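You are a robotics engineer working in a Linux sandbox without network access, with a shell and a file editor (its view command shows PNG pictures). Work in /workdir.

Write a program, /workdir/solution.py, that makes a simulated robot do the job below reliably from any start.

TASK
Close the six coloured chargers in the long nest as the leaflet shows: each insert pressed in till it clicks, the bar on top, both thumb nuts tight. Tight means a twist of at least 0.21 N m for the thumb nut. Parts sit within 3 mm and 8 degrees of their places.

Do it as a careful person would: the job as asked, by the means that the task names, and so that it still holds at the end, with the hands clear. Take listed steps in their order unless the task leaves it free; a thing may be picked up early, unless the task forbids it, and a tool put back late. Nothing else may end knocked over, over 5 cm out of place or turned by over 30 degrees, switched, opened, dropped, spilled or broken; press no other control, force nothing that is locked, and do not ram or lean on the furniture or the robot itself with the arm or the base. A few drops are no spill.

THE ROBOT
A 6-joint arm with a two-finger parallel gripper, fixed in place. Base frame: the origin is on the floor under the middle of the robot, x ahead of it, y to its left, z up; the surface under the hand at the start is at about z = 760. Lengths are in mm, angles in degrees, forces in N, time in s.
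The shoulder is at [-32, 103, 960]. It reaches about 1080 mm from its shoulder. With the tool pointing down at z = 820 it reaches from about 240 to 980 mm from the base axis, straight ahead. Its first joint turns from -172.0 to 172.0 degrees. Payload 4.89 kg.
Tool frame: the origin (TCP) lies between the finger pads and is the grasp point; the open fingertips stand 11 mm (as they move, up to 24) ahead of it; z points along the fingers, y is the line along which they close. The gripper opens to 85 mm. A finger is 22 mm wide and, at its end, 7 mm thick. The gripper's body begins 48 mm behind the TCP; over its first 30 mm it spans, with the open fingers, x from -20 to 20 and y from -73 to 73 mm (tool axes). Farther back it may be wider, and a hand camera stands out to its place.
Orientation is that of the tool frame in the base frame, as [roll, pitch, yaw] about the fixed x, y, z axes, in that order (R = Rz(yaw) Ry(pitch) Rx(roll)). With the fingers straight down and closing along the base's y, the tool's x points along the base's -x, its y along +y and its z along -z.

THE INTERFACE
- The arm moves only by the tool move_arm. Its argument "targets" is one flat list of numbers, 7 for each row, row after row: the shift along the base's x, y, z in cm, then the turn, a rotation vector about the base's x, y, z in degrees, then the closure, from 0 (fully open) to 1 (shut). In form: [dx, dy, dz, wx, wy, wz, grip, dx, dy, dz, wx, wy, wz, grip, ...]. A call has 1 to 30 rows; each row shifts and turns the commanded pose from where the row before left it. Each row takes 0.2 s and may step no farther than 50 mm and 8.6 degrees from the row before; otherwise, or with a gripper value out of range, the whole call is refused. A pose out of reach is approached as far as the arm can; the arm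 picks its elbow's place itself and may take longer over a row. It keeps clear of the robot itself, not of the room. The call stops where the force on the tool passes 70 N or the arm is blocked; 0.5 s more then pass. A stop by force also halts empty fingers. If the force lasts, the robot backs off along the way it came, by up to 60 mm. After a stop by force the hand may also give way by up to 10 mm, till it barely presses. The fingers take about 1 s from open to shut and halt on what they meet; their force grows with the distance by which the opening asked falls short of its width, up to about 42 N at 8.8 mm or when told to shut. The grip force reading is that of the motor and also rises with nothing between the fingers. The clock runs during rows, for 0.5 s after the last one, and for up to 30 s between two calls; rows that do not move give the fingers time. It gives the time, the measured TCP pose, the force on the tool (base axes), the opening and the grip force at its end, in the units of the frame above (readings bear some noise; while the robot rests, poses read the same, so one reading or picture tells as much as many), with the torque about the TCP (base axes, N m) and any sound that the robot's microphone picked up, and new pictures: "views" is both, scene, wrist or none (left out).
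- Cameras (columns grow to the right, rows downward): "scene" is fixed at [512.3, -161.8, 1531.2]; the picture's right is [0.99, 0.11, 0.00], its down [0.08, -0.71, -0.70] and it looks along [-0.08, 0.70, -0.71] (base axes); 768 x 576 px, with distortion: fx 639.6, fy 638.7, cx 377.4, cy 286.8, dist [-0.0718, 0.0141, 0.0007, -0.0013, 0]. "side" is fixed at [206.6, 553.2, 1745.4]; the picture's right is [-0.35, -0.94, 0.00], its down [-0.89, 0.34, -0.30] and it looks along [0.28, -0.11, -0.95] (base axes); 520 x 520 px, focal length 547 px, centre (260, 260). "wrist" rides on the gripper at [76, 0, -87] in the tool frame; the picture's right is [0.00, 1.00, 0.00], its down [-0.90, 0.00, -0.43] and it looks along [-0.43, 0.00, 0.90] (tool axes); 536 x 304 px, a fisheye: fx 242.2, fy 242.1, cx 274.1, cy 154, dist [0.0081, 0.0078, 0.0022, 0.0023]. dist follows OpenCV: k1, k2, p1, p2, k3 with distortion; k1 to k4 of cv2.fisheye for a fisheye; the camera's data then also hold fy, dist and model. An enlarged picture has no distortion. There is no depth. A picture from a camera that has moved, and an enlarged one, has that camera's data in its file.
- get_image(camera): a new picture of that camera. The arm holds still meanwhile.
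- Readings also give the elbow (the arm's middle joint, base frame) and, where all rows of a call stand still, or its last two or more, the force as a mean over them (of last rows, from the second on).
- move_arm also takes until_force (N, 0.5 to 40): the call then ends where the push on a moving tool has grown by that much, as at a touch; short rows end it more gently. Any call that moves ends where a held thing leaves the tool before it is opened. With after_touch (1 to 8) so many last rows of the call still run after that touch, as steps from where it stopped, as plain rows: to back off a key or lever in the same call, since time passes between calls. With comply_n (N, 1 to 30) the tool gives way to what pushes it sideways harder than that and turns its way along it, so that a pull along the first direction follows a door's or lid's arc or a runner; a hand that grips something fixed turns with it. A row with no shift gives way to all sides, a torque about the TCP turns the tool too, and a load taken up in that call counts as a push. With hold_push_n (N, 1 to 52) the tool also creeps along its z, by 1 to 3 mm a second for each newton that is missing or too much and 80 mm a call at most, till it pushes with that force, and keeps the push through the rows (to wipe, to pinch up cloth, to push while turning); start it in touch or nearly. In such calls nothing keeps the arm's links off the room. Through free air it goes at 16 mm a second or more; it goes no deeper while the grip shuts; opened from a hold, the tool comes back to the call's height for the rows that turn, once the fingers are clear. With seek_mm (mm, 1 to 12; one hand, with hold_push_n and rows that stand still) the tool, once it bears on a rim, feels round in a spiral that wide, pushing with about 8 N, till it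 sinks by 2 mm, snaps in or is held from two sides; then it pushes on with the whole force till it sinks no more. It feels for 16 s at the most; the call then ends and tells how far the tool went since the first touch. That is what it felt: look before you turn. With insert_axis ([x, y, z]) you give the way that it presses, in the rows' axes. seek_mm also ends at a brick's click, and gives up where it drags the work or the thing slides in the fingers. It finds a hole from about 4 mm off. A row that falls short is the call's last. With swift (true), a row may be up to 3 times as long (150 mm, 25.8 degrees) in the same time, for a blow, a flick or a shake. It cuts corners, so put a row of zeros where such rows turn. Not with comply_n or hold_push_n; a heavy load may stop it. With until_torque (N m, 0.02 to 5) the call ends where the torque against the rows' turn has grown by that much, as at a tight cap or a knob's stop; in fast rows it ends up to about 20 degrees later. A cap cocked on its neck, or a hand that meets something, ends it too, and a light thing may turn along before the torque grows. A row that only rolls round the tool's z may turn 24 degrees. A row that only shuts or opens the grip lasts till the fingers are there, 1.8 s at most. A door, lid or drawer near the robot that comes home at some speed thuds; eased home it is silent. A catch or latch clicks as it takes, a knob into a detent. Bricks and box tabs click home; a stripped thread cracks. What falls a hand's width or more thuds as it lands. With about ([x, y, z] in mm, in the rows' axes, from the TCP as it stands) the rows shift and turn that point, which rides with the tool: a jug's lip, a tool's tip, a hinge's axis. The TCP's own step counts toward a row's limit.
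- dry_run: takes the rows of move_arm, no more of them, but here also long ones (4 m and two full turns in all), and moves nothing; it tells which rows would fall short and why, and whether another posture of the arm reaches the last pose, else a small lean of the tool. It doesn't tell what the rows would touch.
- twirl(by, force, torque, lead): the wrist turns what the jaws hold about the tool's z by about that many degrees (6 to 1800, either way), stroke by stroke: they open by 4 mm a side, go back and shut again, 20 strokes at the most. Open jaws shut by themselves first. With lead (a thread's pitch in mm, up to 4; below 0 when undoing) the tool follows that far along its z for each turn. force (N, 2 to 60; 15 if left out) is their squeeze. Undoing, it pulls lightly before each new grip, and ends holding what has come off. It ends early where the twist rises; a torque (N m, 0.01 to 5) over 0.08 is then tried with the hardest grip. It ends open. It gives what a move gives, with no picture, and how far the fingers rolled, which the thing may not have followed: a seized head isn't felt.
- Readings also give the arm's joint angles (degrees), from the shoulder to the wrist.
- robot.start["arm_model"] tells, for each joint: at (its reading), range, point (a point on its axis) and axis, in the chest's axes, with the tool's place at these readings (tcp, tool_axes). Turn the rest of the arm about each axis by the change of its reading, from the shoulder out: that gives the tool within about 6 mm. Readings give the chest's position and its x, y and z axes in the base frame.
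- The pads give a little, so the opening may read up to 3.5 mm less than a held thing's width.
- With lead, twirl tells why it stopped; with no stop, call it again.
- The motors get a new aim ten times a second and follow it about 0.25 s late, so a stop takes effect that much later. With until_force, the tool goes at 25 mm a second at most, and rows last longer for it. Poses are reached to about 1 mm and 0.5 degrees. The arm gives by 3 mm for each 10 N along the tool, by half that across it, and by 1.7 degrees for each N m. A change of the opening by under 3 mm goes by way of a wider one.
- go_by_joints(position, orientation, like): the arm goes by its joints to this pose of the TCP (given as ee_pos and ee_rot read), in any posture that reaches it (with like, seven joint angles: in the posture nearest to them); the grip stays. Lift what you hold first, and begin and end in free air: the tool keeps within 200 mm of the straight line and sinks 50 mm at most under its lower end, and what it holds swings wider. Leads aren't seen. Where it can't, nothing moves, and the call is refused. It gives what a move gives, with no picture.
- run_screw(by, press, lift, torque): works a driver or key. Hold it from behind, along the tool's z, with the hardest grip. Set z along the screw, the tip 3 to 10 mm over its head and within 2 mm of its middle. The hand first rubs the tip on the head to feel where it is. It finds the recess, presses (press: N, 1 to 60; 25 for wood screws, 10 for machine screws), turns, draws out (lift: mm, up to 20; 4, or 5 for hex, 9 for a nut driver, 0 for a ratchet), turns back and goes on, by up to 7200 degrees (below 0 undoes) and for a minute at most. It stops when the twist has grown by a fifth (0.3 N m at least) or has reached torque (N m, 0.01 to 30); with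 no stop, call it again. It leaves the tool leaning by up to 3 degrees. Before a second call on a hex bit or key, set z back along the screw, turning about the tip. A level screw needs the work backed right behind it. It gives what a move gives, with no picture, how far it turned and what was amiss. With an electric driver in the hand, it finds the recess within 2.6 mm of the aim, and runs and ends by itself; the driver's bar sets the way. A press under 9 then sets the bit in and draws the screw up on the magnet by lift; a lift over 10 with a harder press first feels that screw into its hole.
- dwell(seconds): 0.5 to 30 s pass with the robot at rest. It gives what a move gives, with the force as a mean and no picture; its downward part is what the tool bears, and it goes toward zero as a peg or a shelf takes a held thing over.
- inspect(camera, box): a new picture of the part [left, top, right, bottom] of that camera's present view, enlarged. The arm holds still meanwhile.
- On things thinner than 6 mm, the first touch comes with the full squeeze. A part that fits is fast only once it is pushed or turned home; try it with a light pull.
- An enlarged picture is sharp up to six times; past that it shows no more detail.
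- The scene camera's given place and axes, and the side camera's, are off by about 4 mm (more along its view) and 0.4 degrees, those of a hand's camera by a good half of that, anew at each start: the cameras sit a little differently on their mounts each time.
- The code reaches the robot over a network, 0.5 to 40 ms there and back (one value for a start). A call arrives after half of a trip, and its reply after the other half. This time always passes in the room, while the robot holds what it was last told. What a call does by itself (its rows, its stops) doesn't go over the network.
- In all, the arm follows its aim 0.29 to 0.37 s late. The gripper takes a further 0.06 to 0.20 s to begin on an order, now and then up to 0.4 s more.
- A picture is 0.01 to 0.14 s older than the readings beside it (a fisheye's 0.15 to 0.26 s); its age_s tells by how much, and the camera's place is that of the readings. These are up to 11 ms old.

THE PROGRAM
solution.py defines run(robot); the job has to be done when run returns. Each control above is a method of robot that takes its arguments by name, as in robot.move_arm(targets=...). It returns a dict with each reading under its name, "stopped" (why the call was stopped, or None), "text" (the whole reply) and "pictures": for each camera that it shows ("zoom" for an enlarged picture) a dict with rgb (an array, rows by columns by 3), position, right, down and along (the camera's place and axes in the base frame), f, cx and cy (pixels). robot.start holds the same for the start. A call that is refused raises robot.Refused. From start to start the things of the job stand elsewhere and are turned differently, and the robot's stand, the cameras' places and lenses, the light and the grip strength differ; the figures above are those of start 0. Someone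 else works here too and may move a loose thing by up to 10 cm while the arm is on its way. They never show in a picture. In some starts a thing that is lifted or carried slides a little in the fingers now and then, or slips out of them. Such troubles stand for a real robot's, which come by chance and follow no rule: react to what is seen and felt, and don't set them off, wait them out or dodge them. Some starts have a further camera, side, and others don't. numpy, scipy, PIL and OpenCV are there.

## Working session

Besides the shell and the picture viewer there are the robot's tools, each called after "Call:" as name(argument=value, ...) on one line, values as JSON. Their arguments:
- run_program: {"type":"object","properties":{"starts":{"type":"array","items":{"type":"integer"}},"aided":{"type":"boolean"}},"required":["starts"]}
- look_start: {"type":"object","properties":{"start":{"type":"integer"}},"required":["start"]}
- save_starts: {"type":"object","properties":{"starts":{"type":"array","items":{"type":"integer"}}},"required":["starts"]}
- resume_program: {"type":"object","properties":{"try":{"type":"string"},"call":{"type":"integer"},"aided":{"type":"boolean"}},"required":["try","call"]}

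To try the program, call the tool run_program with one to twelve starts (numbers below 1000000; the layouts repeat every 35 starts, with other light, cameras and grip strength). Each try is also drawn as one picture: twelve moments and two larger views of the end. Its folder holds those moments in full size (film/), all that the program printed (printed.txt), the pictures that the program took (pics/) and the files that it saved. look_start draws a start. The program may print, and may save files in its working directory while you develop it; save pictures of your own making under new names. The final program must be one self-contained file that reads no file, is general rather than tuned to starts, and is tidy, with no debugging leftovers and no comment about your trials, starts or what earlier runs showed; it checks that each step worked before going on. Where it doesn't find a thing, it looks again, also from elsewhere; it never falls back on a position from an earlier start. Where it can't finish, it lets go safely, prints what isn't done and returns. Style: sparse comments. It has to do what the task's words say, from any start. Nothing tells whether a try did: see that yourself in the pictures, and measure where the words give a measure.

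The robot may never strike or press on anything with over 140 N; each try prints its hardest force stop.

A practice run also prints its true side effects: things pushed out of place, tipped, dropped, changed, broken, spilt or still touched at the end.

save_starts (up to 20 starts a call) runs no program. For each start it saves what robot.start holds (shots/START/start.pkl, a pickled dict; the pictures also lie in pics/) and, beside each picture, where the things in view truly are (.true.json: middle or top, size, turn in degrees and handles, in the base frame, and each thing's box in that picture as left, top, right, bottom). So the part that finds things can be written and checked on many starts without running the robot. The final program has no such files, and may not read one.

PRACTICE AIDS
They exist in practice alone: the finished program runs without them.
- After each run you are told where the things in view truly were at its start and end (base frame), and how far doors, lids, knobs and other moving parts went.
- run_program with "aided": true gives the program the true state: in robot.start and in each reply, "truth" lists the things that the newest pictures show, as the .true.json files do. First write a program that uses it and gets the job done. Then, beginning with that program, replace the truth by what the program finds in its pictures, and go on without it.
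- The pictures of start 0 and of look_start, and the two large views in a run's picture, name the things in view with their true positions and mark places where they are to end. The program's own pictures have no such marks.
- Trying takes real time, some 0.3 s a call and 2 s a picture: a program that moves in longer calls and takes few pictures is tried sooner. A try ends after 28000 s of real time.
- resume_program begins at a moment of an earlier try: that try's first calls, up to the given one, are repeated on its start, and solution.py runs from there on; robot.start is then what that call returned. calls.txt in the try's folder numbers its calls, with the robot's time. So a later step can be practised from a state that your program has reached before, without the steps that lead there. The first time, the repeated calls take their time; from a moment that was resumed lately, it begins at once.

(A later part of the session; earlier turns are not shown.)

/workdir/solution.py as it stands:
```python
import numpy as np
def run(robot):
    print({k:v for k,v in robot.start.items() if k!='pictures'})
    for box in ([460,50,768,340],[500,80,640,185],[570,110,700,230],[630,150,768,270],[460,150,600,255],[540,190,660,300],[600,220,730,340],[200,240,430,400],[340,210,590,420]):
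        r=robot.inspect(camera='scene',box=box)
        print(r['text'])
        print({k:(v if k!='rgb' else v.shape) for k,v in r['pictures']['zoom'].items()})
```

View /tmp/m0.png

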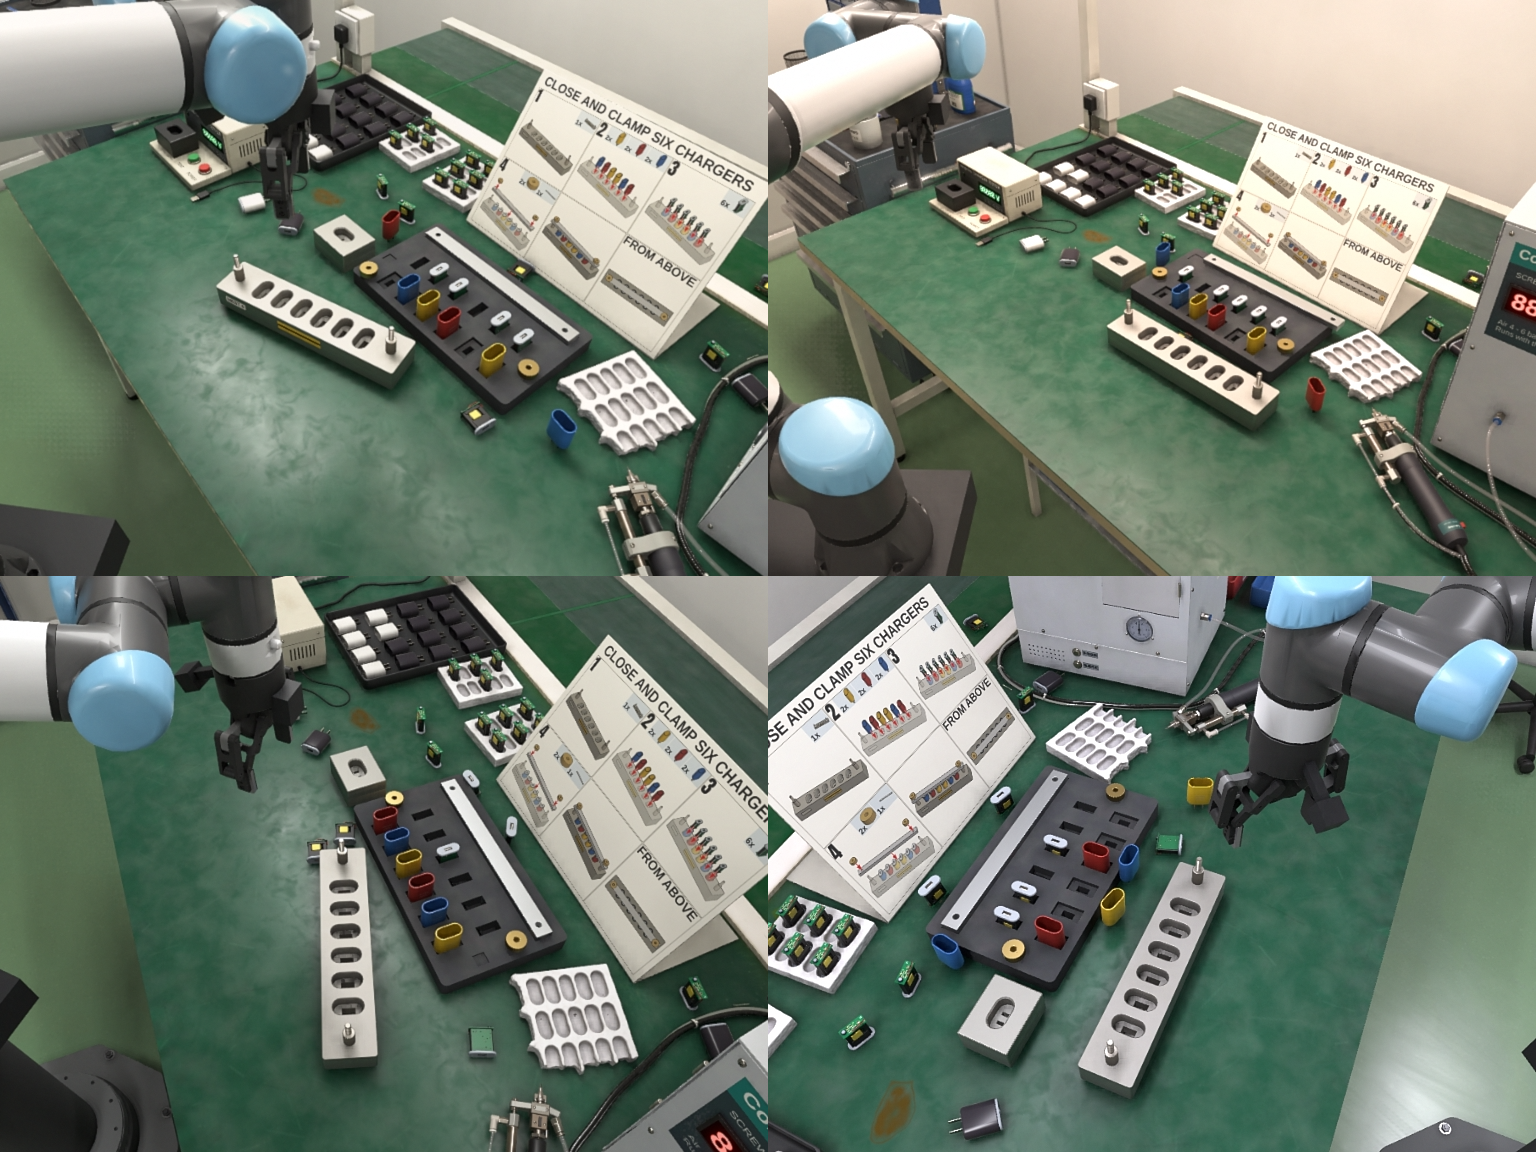

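View /tmp/m1.png

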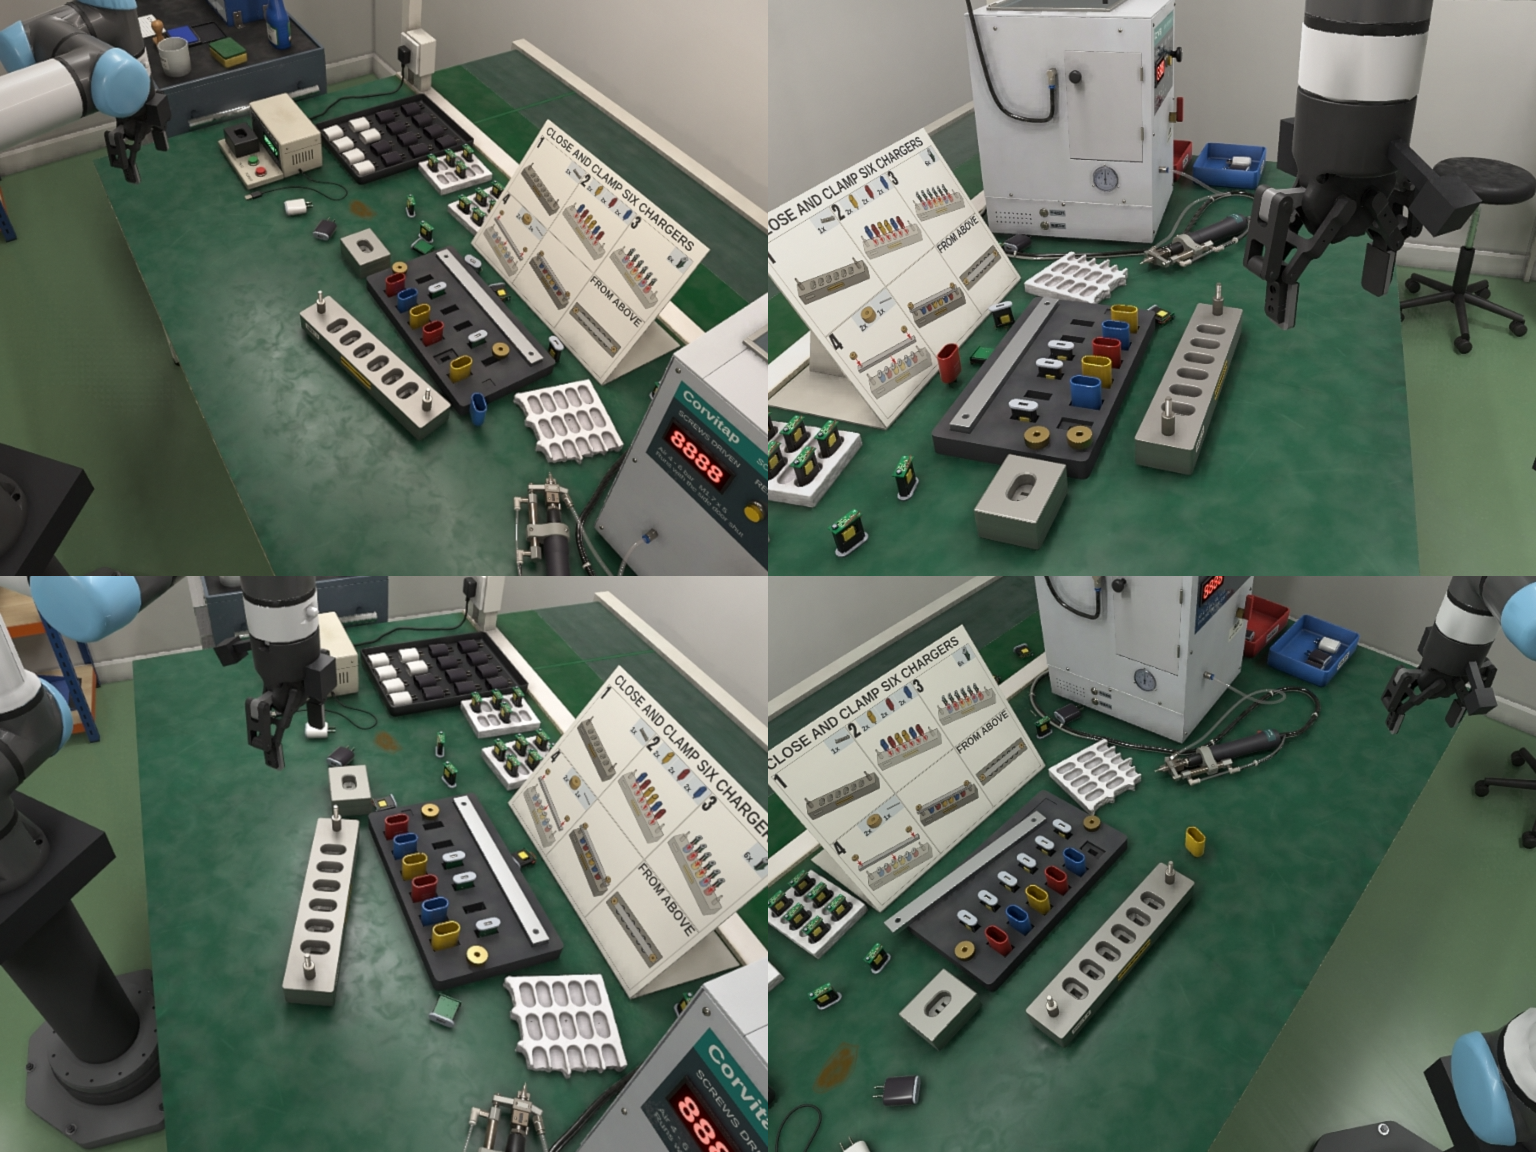

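View /tmp/m2.png

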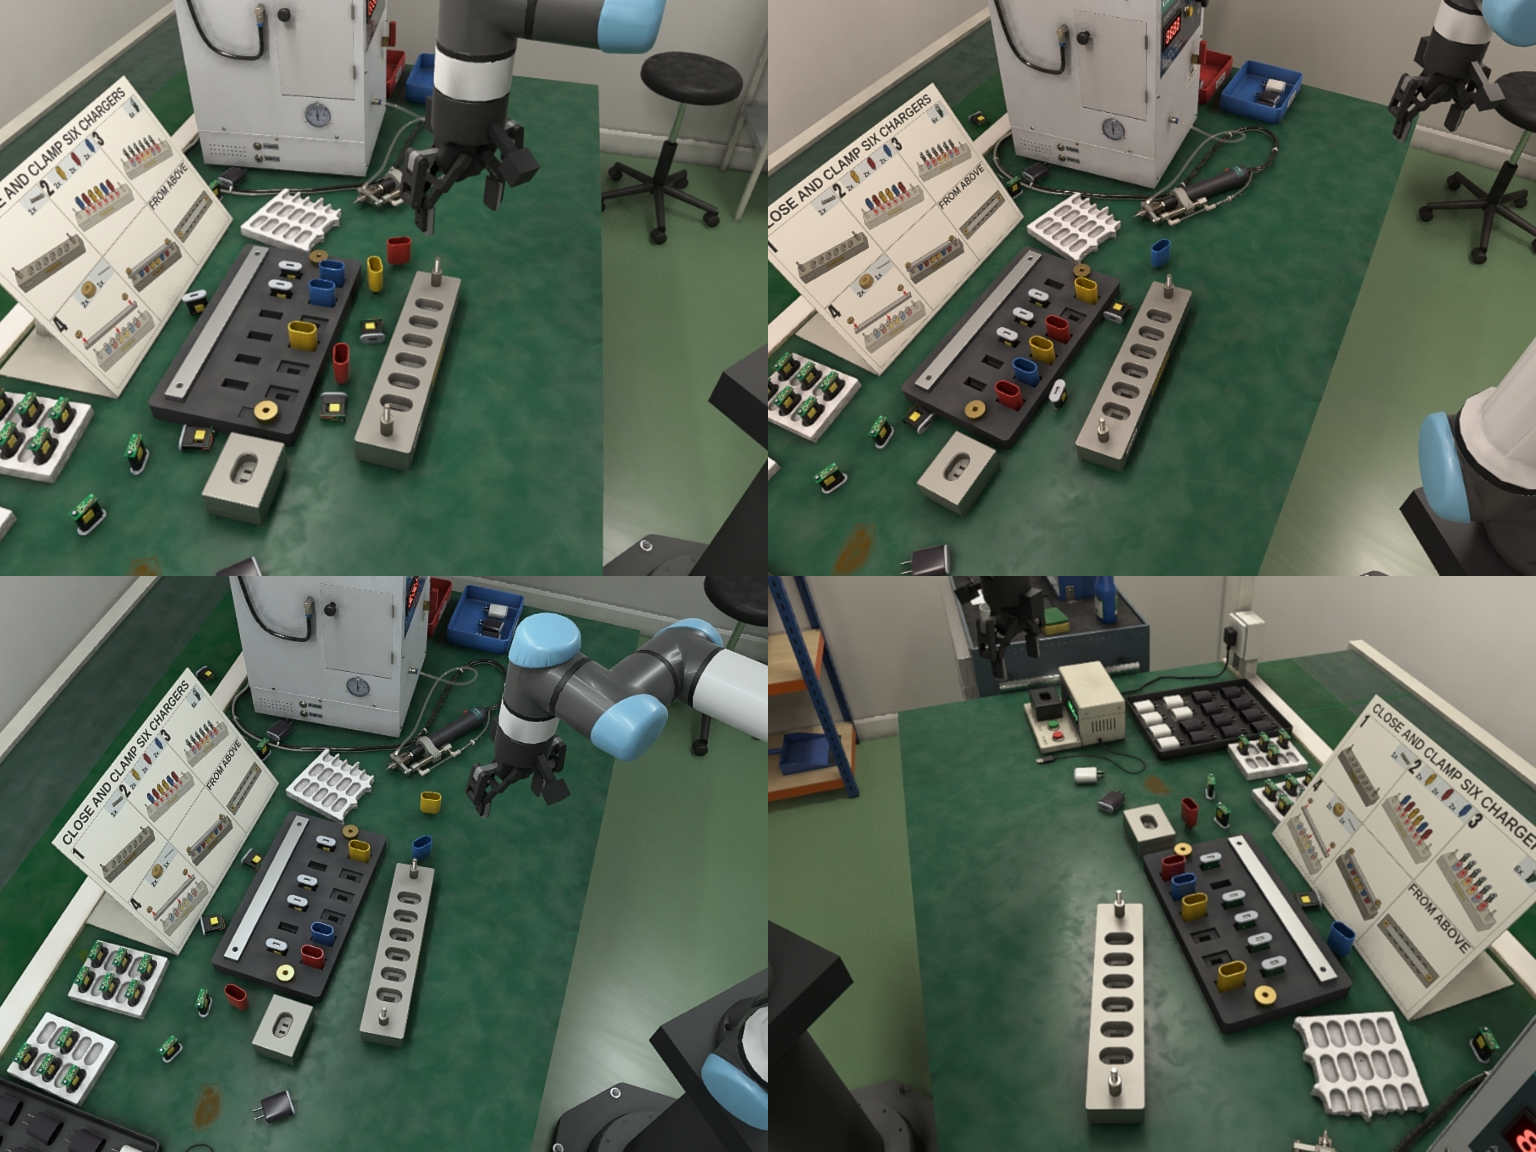

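View /tmp/m3.png

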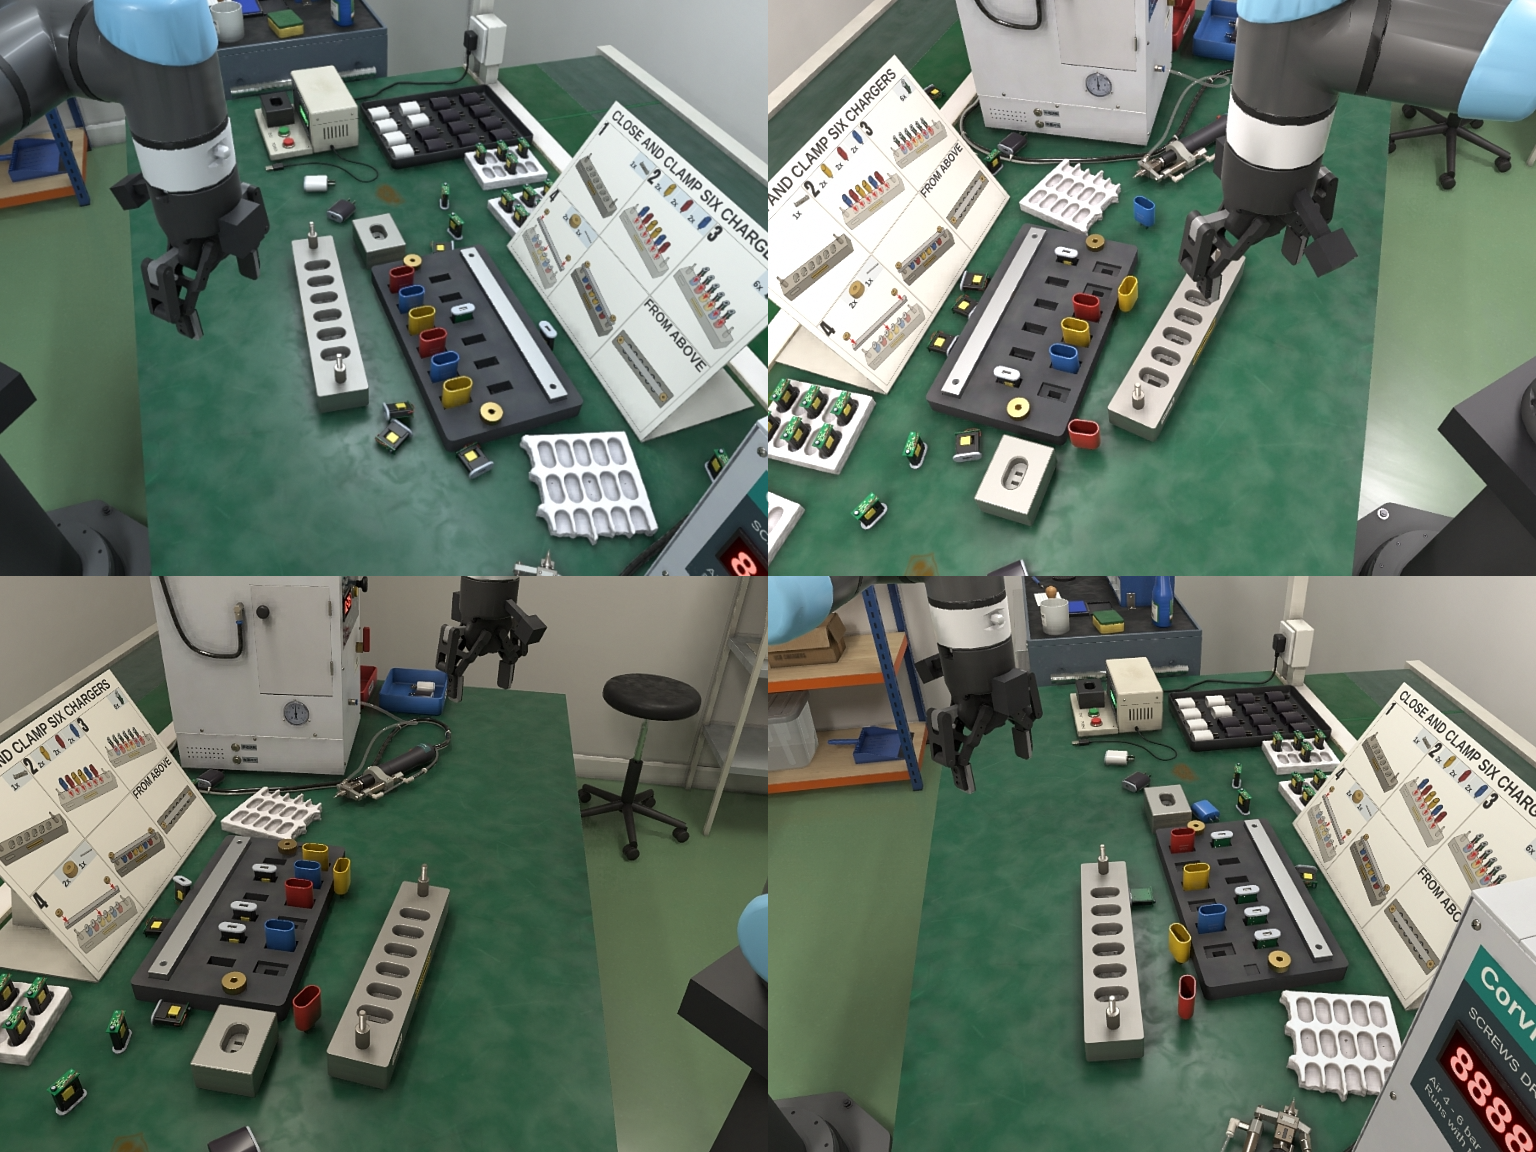

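View /tmp/m4.png

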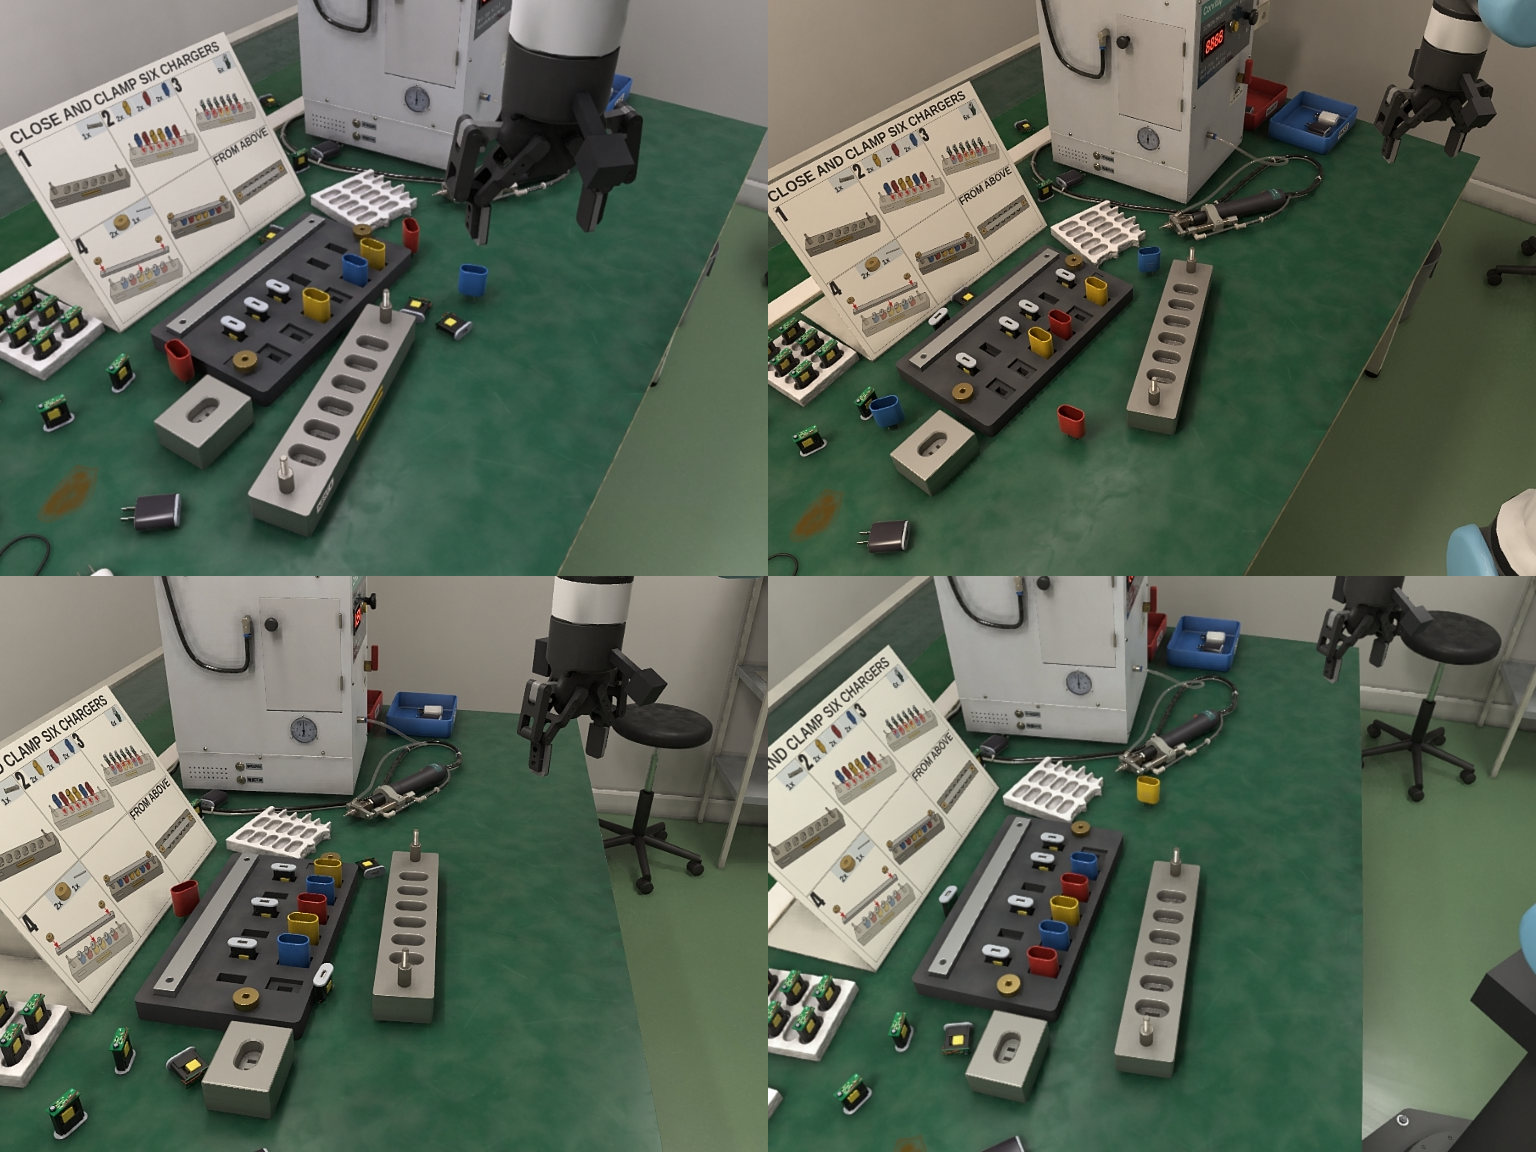

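```bash
cd /workdir; cat > /tmp/t.py <<'EOF'
import json, glob, numpy as np
def truth(s):
    T={}
    for f in glob.glob(f'shots/{s}/pics/*.true.json'):
        for t in json.load(open(f))['things']:
            T[(t['name'],tuple(t['centre']))]=t
    return list(T.values())
if __name__=='__main__':
  for s in range(20):
    T=truth(s)
    o=[]
    for t in T:
        if 'casing' in t['name'] and t['centre'][2]==793: continue
        if 'insert' in t['name'] and t['centre'][2]==789: continue
        o.append('%s(%d,%d,%d|%d,%d)'%(t['name'].split()[1][:3],*t['centre'],t['yaw'],t['tilt']))
    print(s,len(T),' '.join(o))
EOF
python3 /tmp/t.py
```

```text
0 16 nes(338,483,806|-26,0) cas(703,316,788|126,0) cas(439,712,788|-119,0) bar(624,593,792|-45,0) ins(669,649,767|144,87) ins(595,343,767|38,87) nut(414,590,796|100,0) nut(665,413,793|-45,0)
1 16 nes(492,376,806|138,0) cas(451,700,788|59,0) cas(696,292,788|103,0) bar(660,582,794|137,0) ins(479,462,767|-42,87) nut(444,634,793|-45,0) nut(665,413,793|-45,0)
2 16 nes(554,357,806|116,0) bar(695,593,792|-45,0) ins(707,655,779|-77,8) ins(459,559,767|24,87) ins(618,734,779|-37,19) ins(773,308,767|-159,87) ins(433,509,767|29,87) nut(515,634,793|-45,0) nut(773,453,796|134,0)
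3 16 nes(426,535,806|136,0) cas(544,786,788|35,0) cas(532,560,788|-57,0) cas(688,361,788|-111,0) cas(595,513,788|136,0) bar(695,664,792|-45,0) ins(630,437,767|152,87) ins(662,787,779|120,8) ins(796,651,779|116,8) nut(515,704,793|-45,0) nut(735,484,793|-45,0)
4 16 nes(527,472,806|-33,0) cas(728,420,788|-65,0) bar(695,664,792|-45,0) ins(650,777,778|-24,26) ins(714,723,767|-148,87) ins(538,807,767|67,87) ins(836,599,779|124,8) nut(515,704,793|-45,0) nut(742,553,796|117,0)
5 16 nes(489,420,806|-47,0) cas(671,702,788|-42,0) bar(649,621,792|-44,0) ins(706,642,767|135,87) ins(781,585,779|77,8) ins(672,366,767|112,87) nut(468,659,793|-44,0) nut(440,616,796|-17,0)
6 16 nes(561,189,806|113,0) bar(766,381,792|-45,0) ins(529,441,767|136,87) ins(794,435,767|-32,87) ins(798,119,767|-176,87) nut(623,433,796|-69,0) nut(806,201,793|-45,0)
7 16 nes(418,546,806|-46,0) cas(593,384,788|26,0) bar(601,768,794|127,0) nut(444,775,793|-45,0) nut(664,555,793|-45,0)
8 16 nes(414,468,806|-47,0) cas(448,563,788|-31,0) cas(584,428,788|158,0) cas(614,364,788|69,0) bar(624,664,792|-45,0) ins(455,770,767|148,87) ins(408,599,767|58,87) ins(507,480,767|-116,87) ins(681,684,779|72,8) nut(424,685,796|170,0) nut(665,484,793|-45,0)
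9 16 nes(484,415,806|-39,0) cas(698,303,788|-64,0) bar(659,629,792|-45,0) ins(512,757,767|-51,87) ins(618,409,767|-135,87) ins(476,545,779|143,8) nut(479,669,793|-45,0) nut(700,449,793|-45,0)
10 16 nes(479,439,806|-37,0) cas(643,310,788|95,0) cas(732,243,788|-125,0) cas(509,721,788|33,0) bar(695,593,792|-45,0) ins(678,711,767|171,87) ins(774,595,767|124,87) nut(515,634,793|-45,0) nut(735,413,793|-45,0)
11 16 nes(554,255,806|-63,0) cas(805,490,788|154,0) cas(483,664,788|-36,0) bar(695,523,792|-45,0) ins(734,573,767|124,87) nut(515,563,793|-45,0) nut(735,342,793|-45,0)
12 16 nes(479,441,806|-51,0) bar(730,558,792|-45,0) ins(568,683,767|116,87) ins(653,342,773|-50,87) ins(795,556,779|134,8) ins(664,302,767|167,87) ins(772,320,767|56,87) nut(550,598,793|-45,0) nut(771,378,793|-45,0)
13 16 nes(452,377,806|-55,0) cas(689,310,788|-159,0) cas(368,573,788|53,0) cas(545,416,788|-52,0) bar(624,593,792|-45,0) ins(444,711,767|-110,87) ins(707,606,767|146,87) ins(617,689,767|-47,87) ins(664,635,767|-57,87) nut(444,634,793|-45,0) nut(665,413,793|-45,0)
14 16 nes(397,414,806|-51,0) cas(392,545,788|112,0) cas(592,371,788|135,0) bar(660,558,792|-45,0) ins(501,675,767|139,87) ins(668,628,767|-41,87) ins(712,575,779|12,15) nut(479,598,793|-45,0) nut(705,401,796|-93,0)
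15 16 nes(588,445,806|-50,0) cas(670,498,788|150,0) cas(528,820,770|-117,90) cas(727,424,788|121,0) bar(730,699,792|-45,0) ins(556,571,767|132,87) ins(747,761,767|-154,87) nut(550,740,793|-45,0) nut(798,543,796|28,0)
16 16 nes(456,546,806|-34,0) cas(558,733,788|30,0) cas(638,326,788|63,0) cas(763,385,788|-180,0) bar(730,629,792|-45,0) ins(845,591,767|49,87) ins(628,410,767|-123,87) ins(583,370,767|-55,87) nut(537,653,796|15,0) nut(786,456,796|-62,0)
17 16 nes(612,347,806|156,0) cas(789,353,788|-90,0) cas(472,521,788|55,0) cas(534,774,788|101,0) bar(730,629,792|-45,0) ins(715,709,779|136,8) ins(779,673,767|132,87) nut(550,669,793|-45,0) nut(805,483,796|69,0)
18 16 nes(643,416,806|-40,0) cas(854,645,788|99,0) bar(801,629,792|-45,0) ins(586,755,767|100,87) ins(609,573,779|125,8) ins(818,361,767|-99,87) nut(621,669,793|-45,0) nut(827,426,796|-132,0)
19 16 nes(424,471,806|139,0) cas(729,303,788|-142,0) bar(659,629,792|-45,0) ins(458,753,767|64,87) ins(672,681,779|-46,8) nut(479,669,793|-45,0) nut(700,449,793|-45,0)
```

```bash
mkdir -p /workdir/dev; cd /workdir; cat > dev/base.py <<'EOF'
import numpy as np, cv2, pickle, time, os
from scipy.spatial.transform import Rotation as Rot
def Rz(a): return Rot.from_euler('z',a,degrees=True).as_matrix()
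def Ry(a): return Rot.from_euler('y',a,degrees=True).as_matrix()
def Rx(a): return Rot.from_euler('x',a,degrees=True).as_matrix()
DOWN=np.diag([-1.,1,-1])
def down(yaw,tilt=0): return Rz(yaw)@DOWN@Ry(tilt)
class Arm:
    def __init__(s,robot):
        s.r=robot; s.g=0.; s.take(robot.start)
    def take(s,r):
        s.last=r
        s.p=np.array(r['ee_pos'],float); s.R=Rot.from_euler('xyz',r['ee_rot'],degrees=True).as_matrix()
        return r
    def go(s,p=None,R=None,g=None,step=40,astep=8,still=0,**k):
        p=s.p if p is None else np.array(p,float); R=s.R if R is None else R
        if g is not None: s.g=g
        d=p-s.p; w=Rot.from_matrix(R@s.R.T).as_rotvec(degrees=True)
        n=max(1,int(np.ceil(max(np.linalg.norm(d)/step,np.linalg.norm(w)/astep))))
        rows=[[*(d/n/10),*(w/n),s.g]]*n+[[0]*6+[s.g]]*still
        for i in range(0,len(rows),30):
            r=s.take(s.r.move_arm(targets=[float(x) for row in rows[i:i+30] for x in row],**k))
            if r['stopped']: break
        return r
    def rows(s,rows,**k):
        return s.take(s.r.move_arm(targets=[float(x) for row in rows for x in row],**k))
    def show(s,tag=''):
        print(tag,s.last['text'].replace('\n',' | ').split('| elbow')[0], '|', s.last['stopped'], '|', s.last['text'].split('1.0]]')[-1].replace('\n',' | '))
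CAM=np.array([76,0,-87.]); 
CR=np.array([[0,1,0],[-0.9025,0,-0.4307],[-0.4307,0,0.9025]]).T
def look_pose(target,yaw,dist,tilt=0):
    R=down(yaw,tilt); c=np.array(target)-R@CR[:,2]*dist
    return c-R@CAM,R
def zoom(robot,z,u=274,v=154):
    w,h=536/z/2,304/z/2
    return robot.inspect(camera='wrist',box=[int(u-w),int(v-h),int(u+w),int(v+h)])
EOF
cat > dev/e1.py <<'EOF'
def run(robot):
    print(os.getcwd(), os.path.exists('/workdir/dev'))
    a=Arm(robot)
    def shot(t,yaw,dist,zs,tilt=0):
        p,R=look_pose(t,yaw,dist,tilt)
        t0=time.time()
        a.go(p,R); a.show('want %s'%np.round(p,1)); t1=time.time()
        for z in zs:
            r=robot.get_image(camera='wrist') if z==1 else zoom(robot,z)
            print(r['text'][:200],{k:(v if k!='rgb' else v.shape) for k,v in list(r['pictures'].values())[0].items()})
        print('real',t1-t0,time.time()-t1)
    shot([338,483,800],64,300,[1,2],tilt=-25)
    shot([338,483,800],64,210,[1,2,4],tilt=-25)
    shot([515,516,822],45,210,[1,3,6],tilt=-25)
    shot([595,343,770],45,220,[1,6],tilt=-25)
    shot([595,343,770],-45,220,[6],tilt=0)
    shot([595,343,770],-130,220,[6],tilt=10)
    shot([595,343,770],0,220,[6],tilt=10)
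    shot([595,343,770],130,220,[6],tilt=10)
EOF
cat dev/base.py dev/e1.py > solution.py
```

```text
(no output)
```

Call:
run_program(starts=[0])

```text
start 0: the program ran to its end; ended at 22 s after 22 calls; force stops 0; side effects: none; picture: runs/003_start0/film.png
truly, at the start (base frame, mm): closing nest middle [338.0, 483.0, 806.0], turned -26.0 degrees; blue casing middle [703.0, 316.0, 788.0], turned 126.0 degrees; red casing middle [439.0, 712.0, 788.0], turned -119.0 degrees; yellow casing middle [515.0, 516.0, 793.0], turned 45.0 degrees; yellow casing middle [612.0, 419.0, 793.0], turned 45.0 degrees; blue casing middle [482.0, 549.0, 793.0], turned 45.0 degrees; red casing middle [547.0, 484.0, 793.0], turned 45.0 degrees; clamp bar middle [624.0, 593.0, 792.0], turned -45.0 degrees; power insert middle [669.0, 649.0, 767.0], turned 144.0 degrees; power insert middle [529.0, 595.0, 789.0], turned 45.0 degrees; power insert middle [561.0, 563.0, 789.0], turned 45.0 degrees; power insert middle [595.0, 343.0, 767.0], turned 38.0 degrees; power insert middle [626.0, 498.0, 789.0], turned 45.0 degrees; power insert middle [659.0, 465.0, 789.0], turned 45.0 degrees; thumb nut middle [414.0, 590.0, 796.0], turned 100.0 degrees; thumb nut middle [665.0, 413.0, 793.0], turned -45.0 degrees
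truly, at the end (base frame, mm): closing nest middle [338.0, 483.0, 806.0], turned -26.0 degrees; blue casing middle [703.0, 316.0, 788.0], turned 126.0 degrees; red casing middle [439.0, 712.0, 788.0], turned -119.0 degrees; yellow casing middle [515.0, 516.0, 793.0], turned 45.0 degrees; yellow casing middle [612.0, 419.0, 793.0], turned 45.0 degrees; blue casing middle [482.0, 549.0, 793.0], turned 45.0 degrees; red casing middle [547.0, 484.0, 793.0], turned 45.0 degrees; clamp bar middle [624.0, 593.0, 792.0], turned -45.0 degrees; power insert middle [669.0, 649.0, 767.0], turned 144.0 degrees; power insert middle [529.0, 595.0, 789.0], turned 45.0 degrees; power insert middle [561.0, 563.0, 789.0], turned 45.0 degrees; power insert middle [595.0, 343.0, 767.0], turned 38.0 degrees; power insert middle [626.0, 498.0, 789.0], turned 45.0 degrees; power insert middle [659.0, 465.0, 789.0], turned 45.0 degrees; thumb nut middle [414.0, 590.0, 796.0], turned 100.0 degrees; thumb nut middle [665.0, 413.0, 793.0], turned -45.0 degrees
6, 536, 3)}
real 0.6634154319763184 1.4368054866790771
want [581.7 356.3 881.6] time: 11.0 | ee_pos: [580.7, 357.2, 882.5] | ee_rot: [-179.7, 0.1, 135.1] | contact_force: [0.0, 0.0, -0.1] | moment: [0.0, 0.03, -0.02] | width: 85.1 | finger_force: 0.1 | joint angles: [22.3, 26.6, 0.0, 96.6, 123.0, 90.2, 67.2]  | None | 
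5.94 times; it has an f, cx and cy of its own {'position': array([527.5, 411. , 968.7]), 'right': array([ 0.7073,  0.7069, -0.0056]), 'down': array([ 0.6388, -0.6359,  0.4331]), 'along': array([ 0.3026, -0.3099, -0.9013]), 'f': 1438.2, 'cx': 271.6, 'cy': 270.8, 'age_s': 0.229, 'rgb': (536, 536, 3)}
real 1.1721739768981934 0.9932658672332764
want [594.4 342.3 883.1] time: 14.0 | ee_pos: [594.6, 341.7, 883.6] | ee_rot: [-179.7, -10.0, 49.9] | contact_force: [0.0, 0.1, -0.6] | moment: [-0.01, 0.01, -0.03] | width: 85.1 | finger_force: 0.0 | joint angles: [18.2, 23.9, 0.0, 104.2, 136.4, 84.5, 148.8]  | None | 
5.94 times; it has an f, cx and cy of its own {'position': array([633.4, 386.8, 981.6]), 'right': array([ 0.7638, -0.6454, -0.0042]), 'down': array([-0.6211, -0.7369,  0.2668]), 'along': array([-0.1753, -0.2012, -0.9638]), 'f': 1438.2, 'cx': 271.6, 'cy': 270.8, 'age_s': 0.221, 'rgb': (536, 536, 3)}
real 1.0426325798034668 0.7564246654510498
want [595.9 343.  883.1] time: 18.1 | ee_pos: [595.9, 343.8, 883.1] | ee_rot: [179.5, -10.0, -179.9] | contact_force: [0.1, 0.2, -0.1] | moment: [0.01, 0.03, -0.03] | width: 85.1 | finger_force: 0.1 | joint angles: [19.1, 30.5, 0.0, 88.3, 109.5, 86.2, 18.7]  | None | 
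5.94 times; it has an f, cx and cy of its own {'position': array([536.3, 342.8, 981. ]), 'right': array([0.0019, 1.    , 0.009 ]), 'down': array([ 0.9635, -0.0043,  0.2676]), 'along': array([ 0.2677,  0.0082, -0.9635]), 'f': 1438.2, 'cx': 271.6, 'cy': 270.8, 'age_s': 0.227, 'rgb': (536, 536, 3)}
real 1.4290709495544434 1.063232183456421
want [594.4 343.7 883.1] time: 22.3 | ee_pos: [594.3, 343.2, 882.9] | ee_rot: [-179.7, -10.0, -50.3] | contact_force: [0.3, 0.1, -0.3] | moment: [0.02, -0.01, -0.03] | width: 85.1 | finger_force: 0.2 | joint angles: [24.2, 27.0, 0.0, 97.6, 127.6, 99.5, -105.8]  | None | 
5.94 times; it has an f, cx and cy of its own {'position': array([632.1, 296.8, 981.3]), 'right': array([-0.7696, -0.6385, -0.0054]), 'down': array([-0.6165,  0.7409,  0.2665]), 'along': array([-0.1661,  0.2084, -0.9638]), 'f': 1438.2, 'cx': 271.6, 'cy': 270.8, 'age_s': 0.243, 'rgb': (536, 536, 3)}
real 1.524505853652954 0.7887957096099854
```

```bash
cd /workdir; head -c 2500 runs/003_start0/printed.txt; ls runs/003_start0/pics | grep png; cat runs/003_start0/calls.txt | head -5; cat > dev/mont.py <<'EOF'
import sys, cv2, numpy as np, glob
def mont(files,out,cols=3,size=None,label=True):
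    ims=[cv2.imread(f) if isinstance(f,str) else f for f in files]
    if size: ims=[cv2.resize(i,None,fx=size/max(i.shape[:2]),fy=size/max(i.shape[:2]),interpolation=cv2.INTER_AREA if size<max(i.shape[:2]) else cv2.INTER_CUBIC) for i in ims]
    h=max(i.shape[0] for i in ims); w=max(i.shape[1] for i in ims)
    cols=min(cols,len(ims)); rows=-(-len(ims)//cols)
    M=np.zeros((rows*h,cols*w,3),np.uint8)
    for k,i in enumerate(ims):
        y,x=k//cols*h,k%cols*w
        M[y:y+i.shape[0],x:x+i.shape[1]]=i
        if label and isinstance(files[k],str): cv2.putText(M,files[k].split('/')[-1][:-4],(x+3,y+14),0,0.5,(0,255,255),1)
    cv2.imwrite(out,M)
if __name__=='__main__':
    d=sys.argv[1]; cols=int(sys.argv[2]); size=int(sys.argv[3])
    fs=[]
    for n in sys.argv[4:]:
        if '-' in n:
            a,b=map(int,n.split('-'))
            for i in range(a,b+1): fs+=sorted(glob.glob(f'{d}/pics/{i:03d}_*.png'))
        else: fs+=sorted(glob.glob(f'{d}/pics/{int(n):03d}_*.png'))
    mont(fs,'/tmp/v.png',cols,size or None)
EOF
python3 dev/mont.py runs/003_start0 3 0 2 4 5 7 8 10 11 12 14
```

```text
/workdir/runs/003_start0 True
want [282.8 369.9 944. ] time: 2.6 | ee_pos: [284.7, 370.4, 944.1] | ee_rot: [-179.9, 25.1, -115.8] | contact_force: [0.4, -0.3, 0.2] | moment: [-0.01, -0.03, 0.03] | width: 85.1 | finger_force: 0.0 | joint angles: [33.3, -12.6, 0.0, 142.0, 151.4, 77.5, -28.5]  | None | 
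taken {'position': array([239. , 275.6, 990.2]), 'right': array([-0.8994,  0.4372, -0.0025]), 'down': array([0.2757, 0.5717, 0.7727]), 'along': array([ 0.3392,  0.6942, -0.6348]), 'f': 242.2, 'cx': 274.1, 'cy': 154.0, 'fy': 242.1, 'dist': array([0.0081, 0.0078, 0.0022, 0.0023]), 'model': 'fisheye', 'age_s': 0.24, 'rgb': (304, 536, 3)}
1.73 times; it has an f, cx and cy of its own {'position': array([239. , 275.6, 990.2]), 'right': array([-0.8994,  0.4371, -0.0025]), 'down': array([0.2757, 0.5717, 0.7727]), 'along': array([ 0.3392,  0.6942, -0.6348]), 'f': 420.0, 'cx': 268.0, 'cy': 267.8, 'age_s': 0.227, 'rgb': (536, 536, 3)}
real 0.955812931060791 1.8453760147094727
want [313.3 432.3 886.8] time: 4.2 | ee_pos: [311.9, 430.2, 885.0] | ee_rot: [180.0, 24.8, -116.3] | contact_force: [0.2, 0.0, 0.1] | moment: [0.01, -0.03, -0.02] | width: 85.1 | finger_force: 0.0 | joint angles: [38.9, 6.7, 0.0, 137.0, 166.5, 79.8, -22.8]  | None | 
taken {'position': array([265.6, 335.7, 931.8]), 'right': array([-8.963e-01,  4.434e-01, -6.000e-04]), 'down': array([0.2827, 0.5725, 0.7697]), 'along': array([ 0.3416,  0.6897, -0.6385]), 'f': 242.2, 'cx': 274.1, 'cy': 154.0, 'fy': 242.1, 'dist': array([0.0081, 0.0078, 0.0022, 0.0023]), 'model': 'fisheye', 'age_s': 0.225, 'rgb': (304, 536, 3)}
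1.73 times; it has an f, cx and cy of its own {'position': array([265.6, 335.8, 931.9]), 'right': array([-8.964e-01,  4.433e-01, -6.000e-04]), 'down': array([0.2827, 0.5726, 0.7696]), 'along': array([ 0.3415,  0.6897, -0.6385]), 'f': 420.0, 'cx': 268.0, 'cy': 267.8, 'age_s': 0.222, 'rgb': (536, 536, 3)}
3.87 times; it has an f, cx and cy of its own {'position': array([265.6, 335.8, 932. ]), 'right': array([-8.964e-01,  4.432e-01, -7.000e-04]), 'down': array([0.2826, 0.5727, 0.7695]), 'along': array([ 0.3415,  0.6897, -0.6386]), 'f': 937.0, 'cx': 268.1, 'cy': 267.8, 'age_s': 0.219, 'rgb': (536, 536, 3)}
real 0.5851411819458008 2.046672821044922
want [475.1 476.1 908.8] time: 6.0 | ee_pos: [475.6, 476.4, 910.0] | ee_rot: [179.7, 24.7, -134.8] | contact_force: [-0.1, -0.5, 0.7] | moment: [0.02, 0.01, -0.03] | width: 85.1 | finger_force: 0.0 | joint angles: [34.9, 19.4, 0.0, 114.6, 158.3, 85.4, -9.4000_scene.png
000_side.png
000_wrist.png
002_wrist.png
003_zoom.png
005_wrist.png
006_zoom.png
007_zoom.png
010_wrist.png
011_zoom.png
012_zoom.png
014_wrist.png
015_zoom.png
018_zoom.png
020_zoom.png
023_zoom.png
025_zoom.png
1 2.6 s move_arm
2 2.6 s get_image
3 2.6 s inspect
4 4.2 s move_arm
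5 4.2 s get_image
```

View /tmp/v.png

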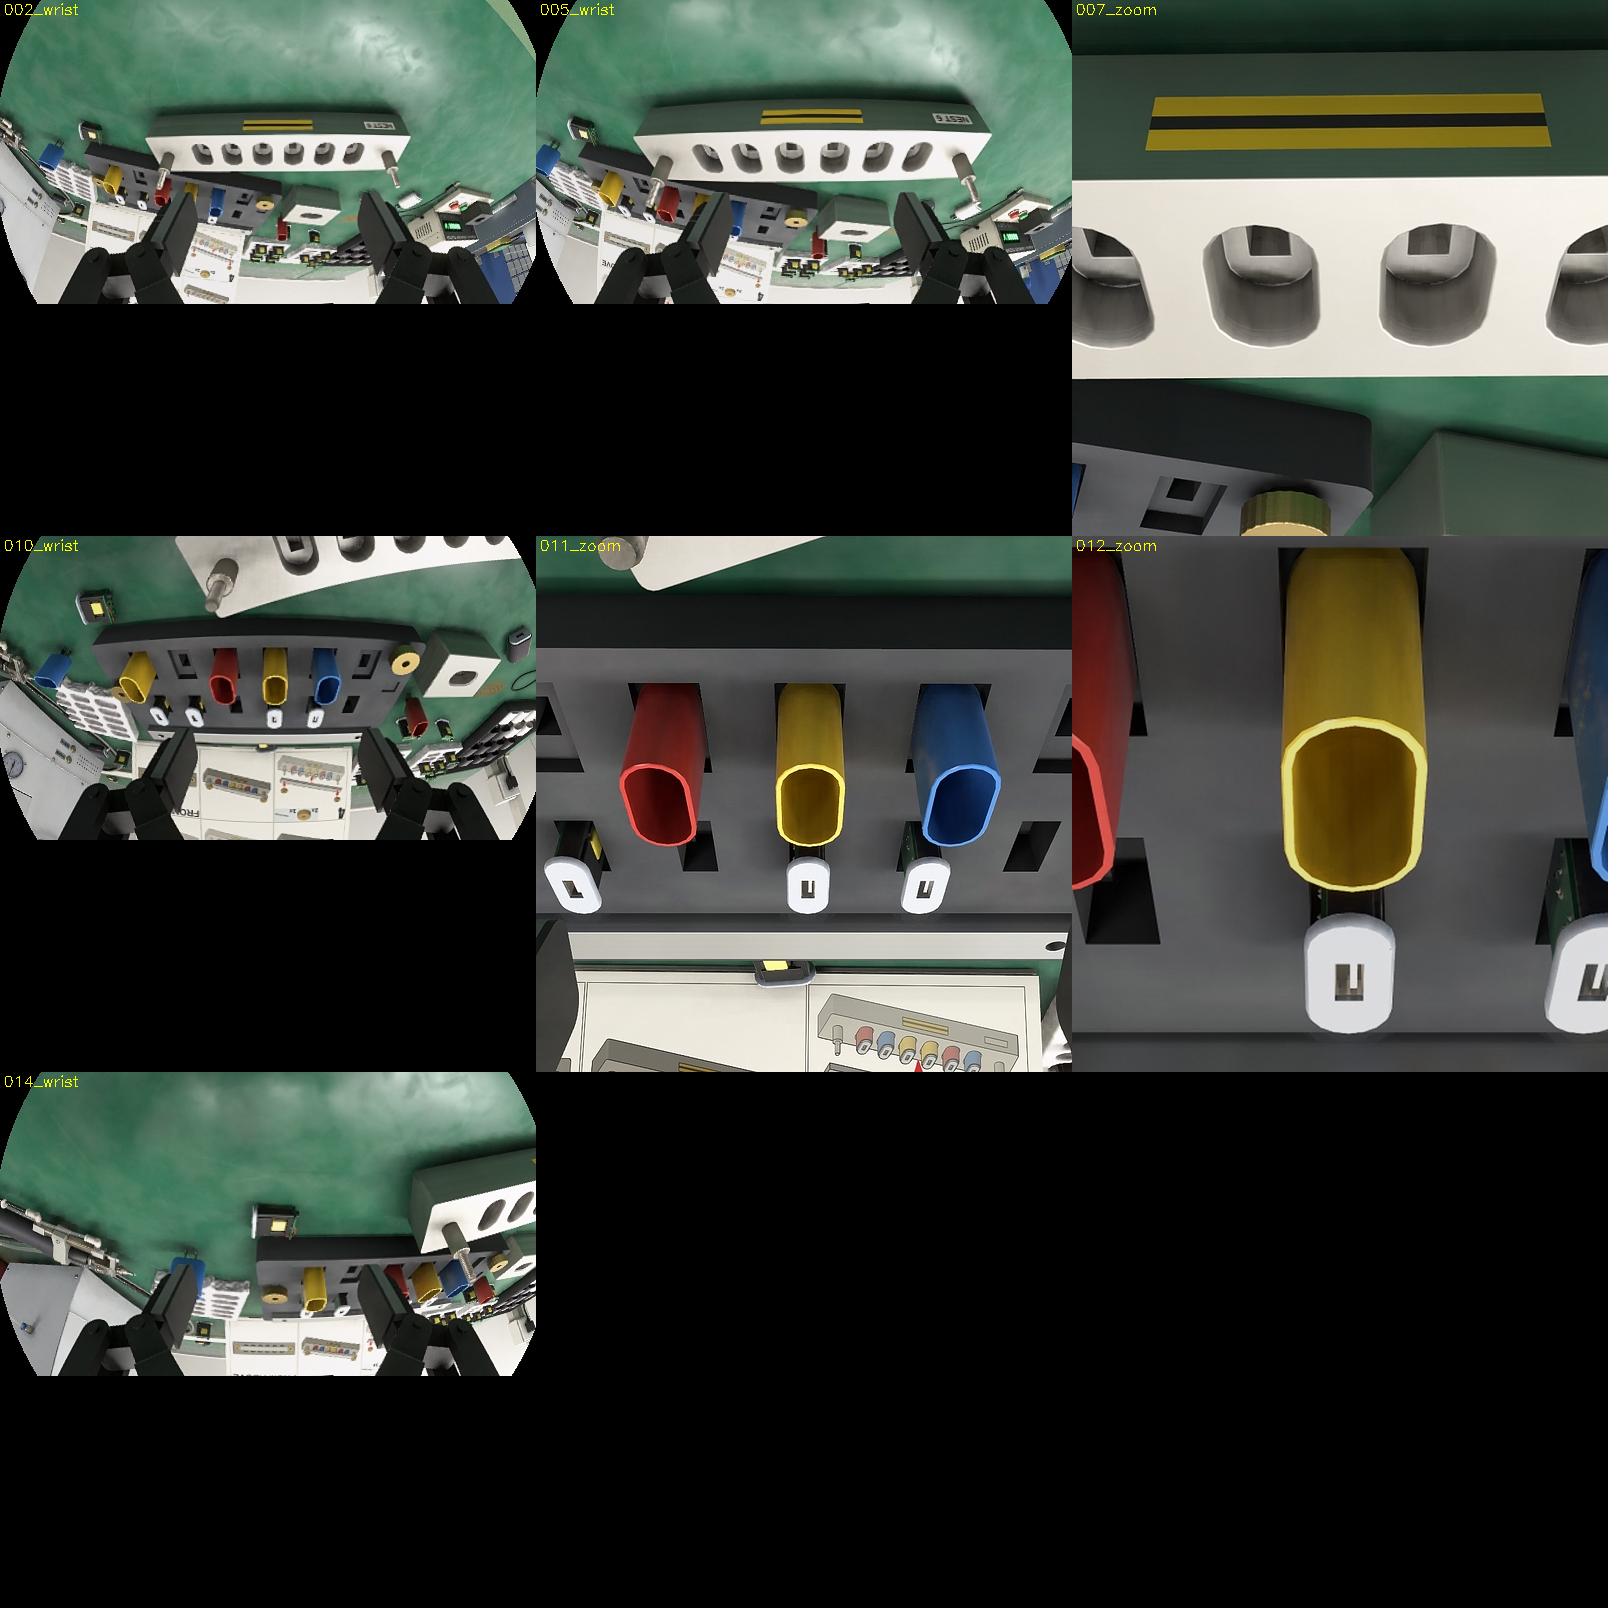

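```bash
cd /workdir; python3 dev/mont.py runs/003_start0 3 0 15 18 20 23 25
```

```text
(no output)
```

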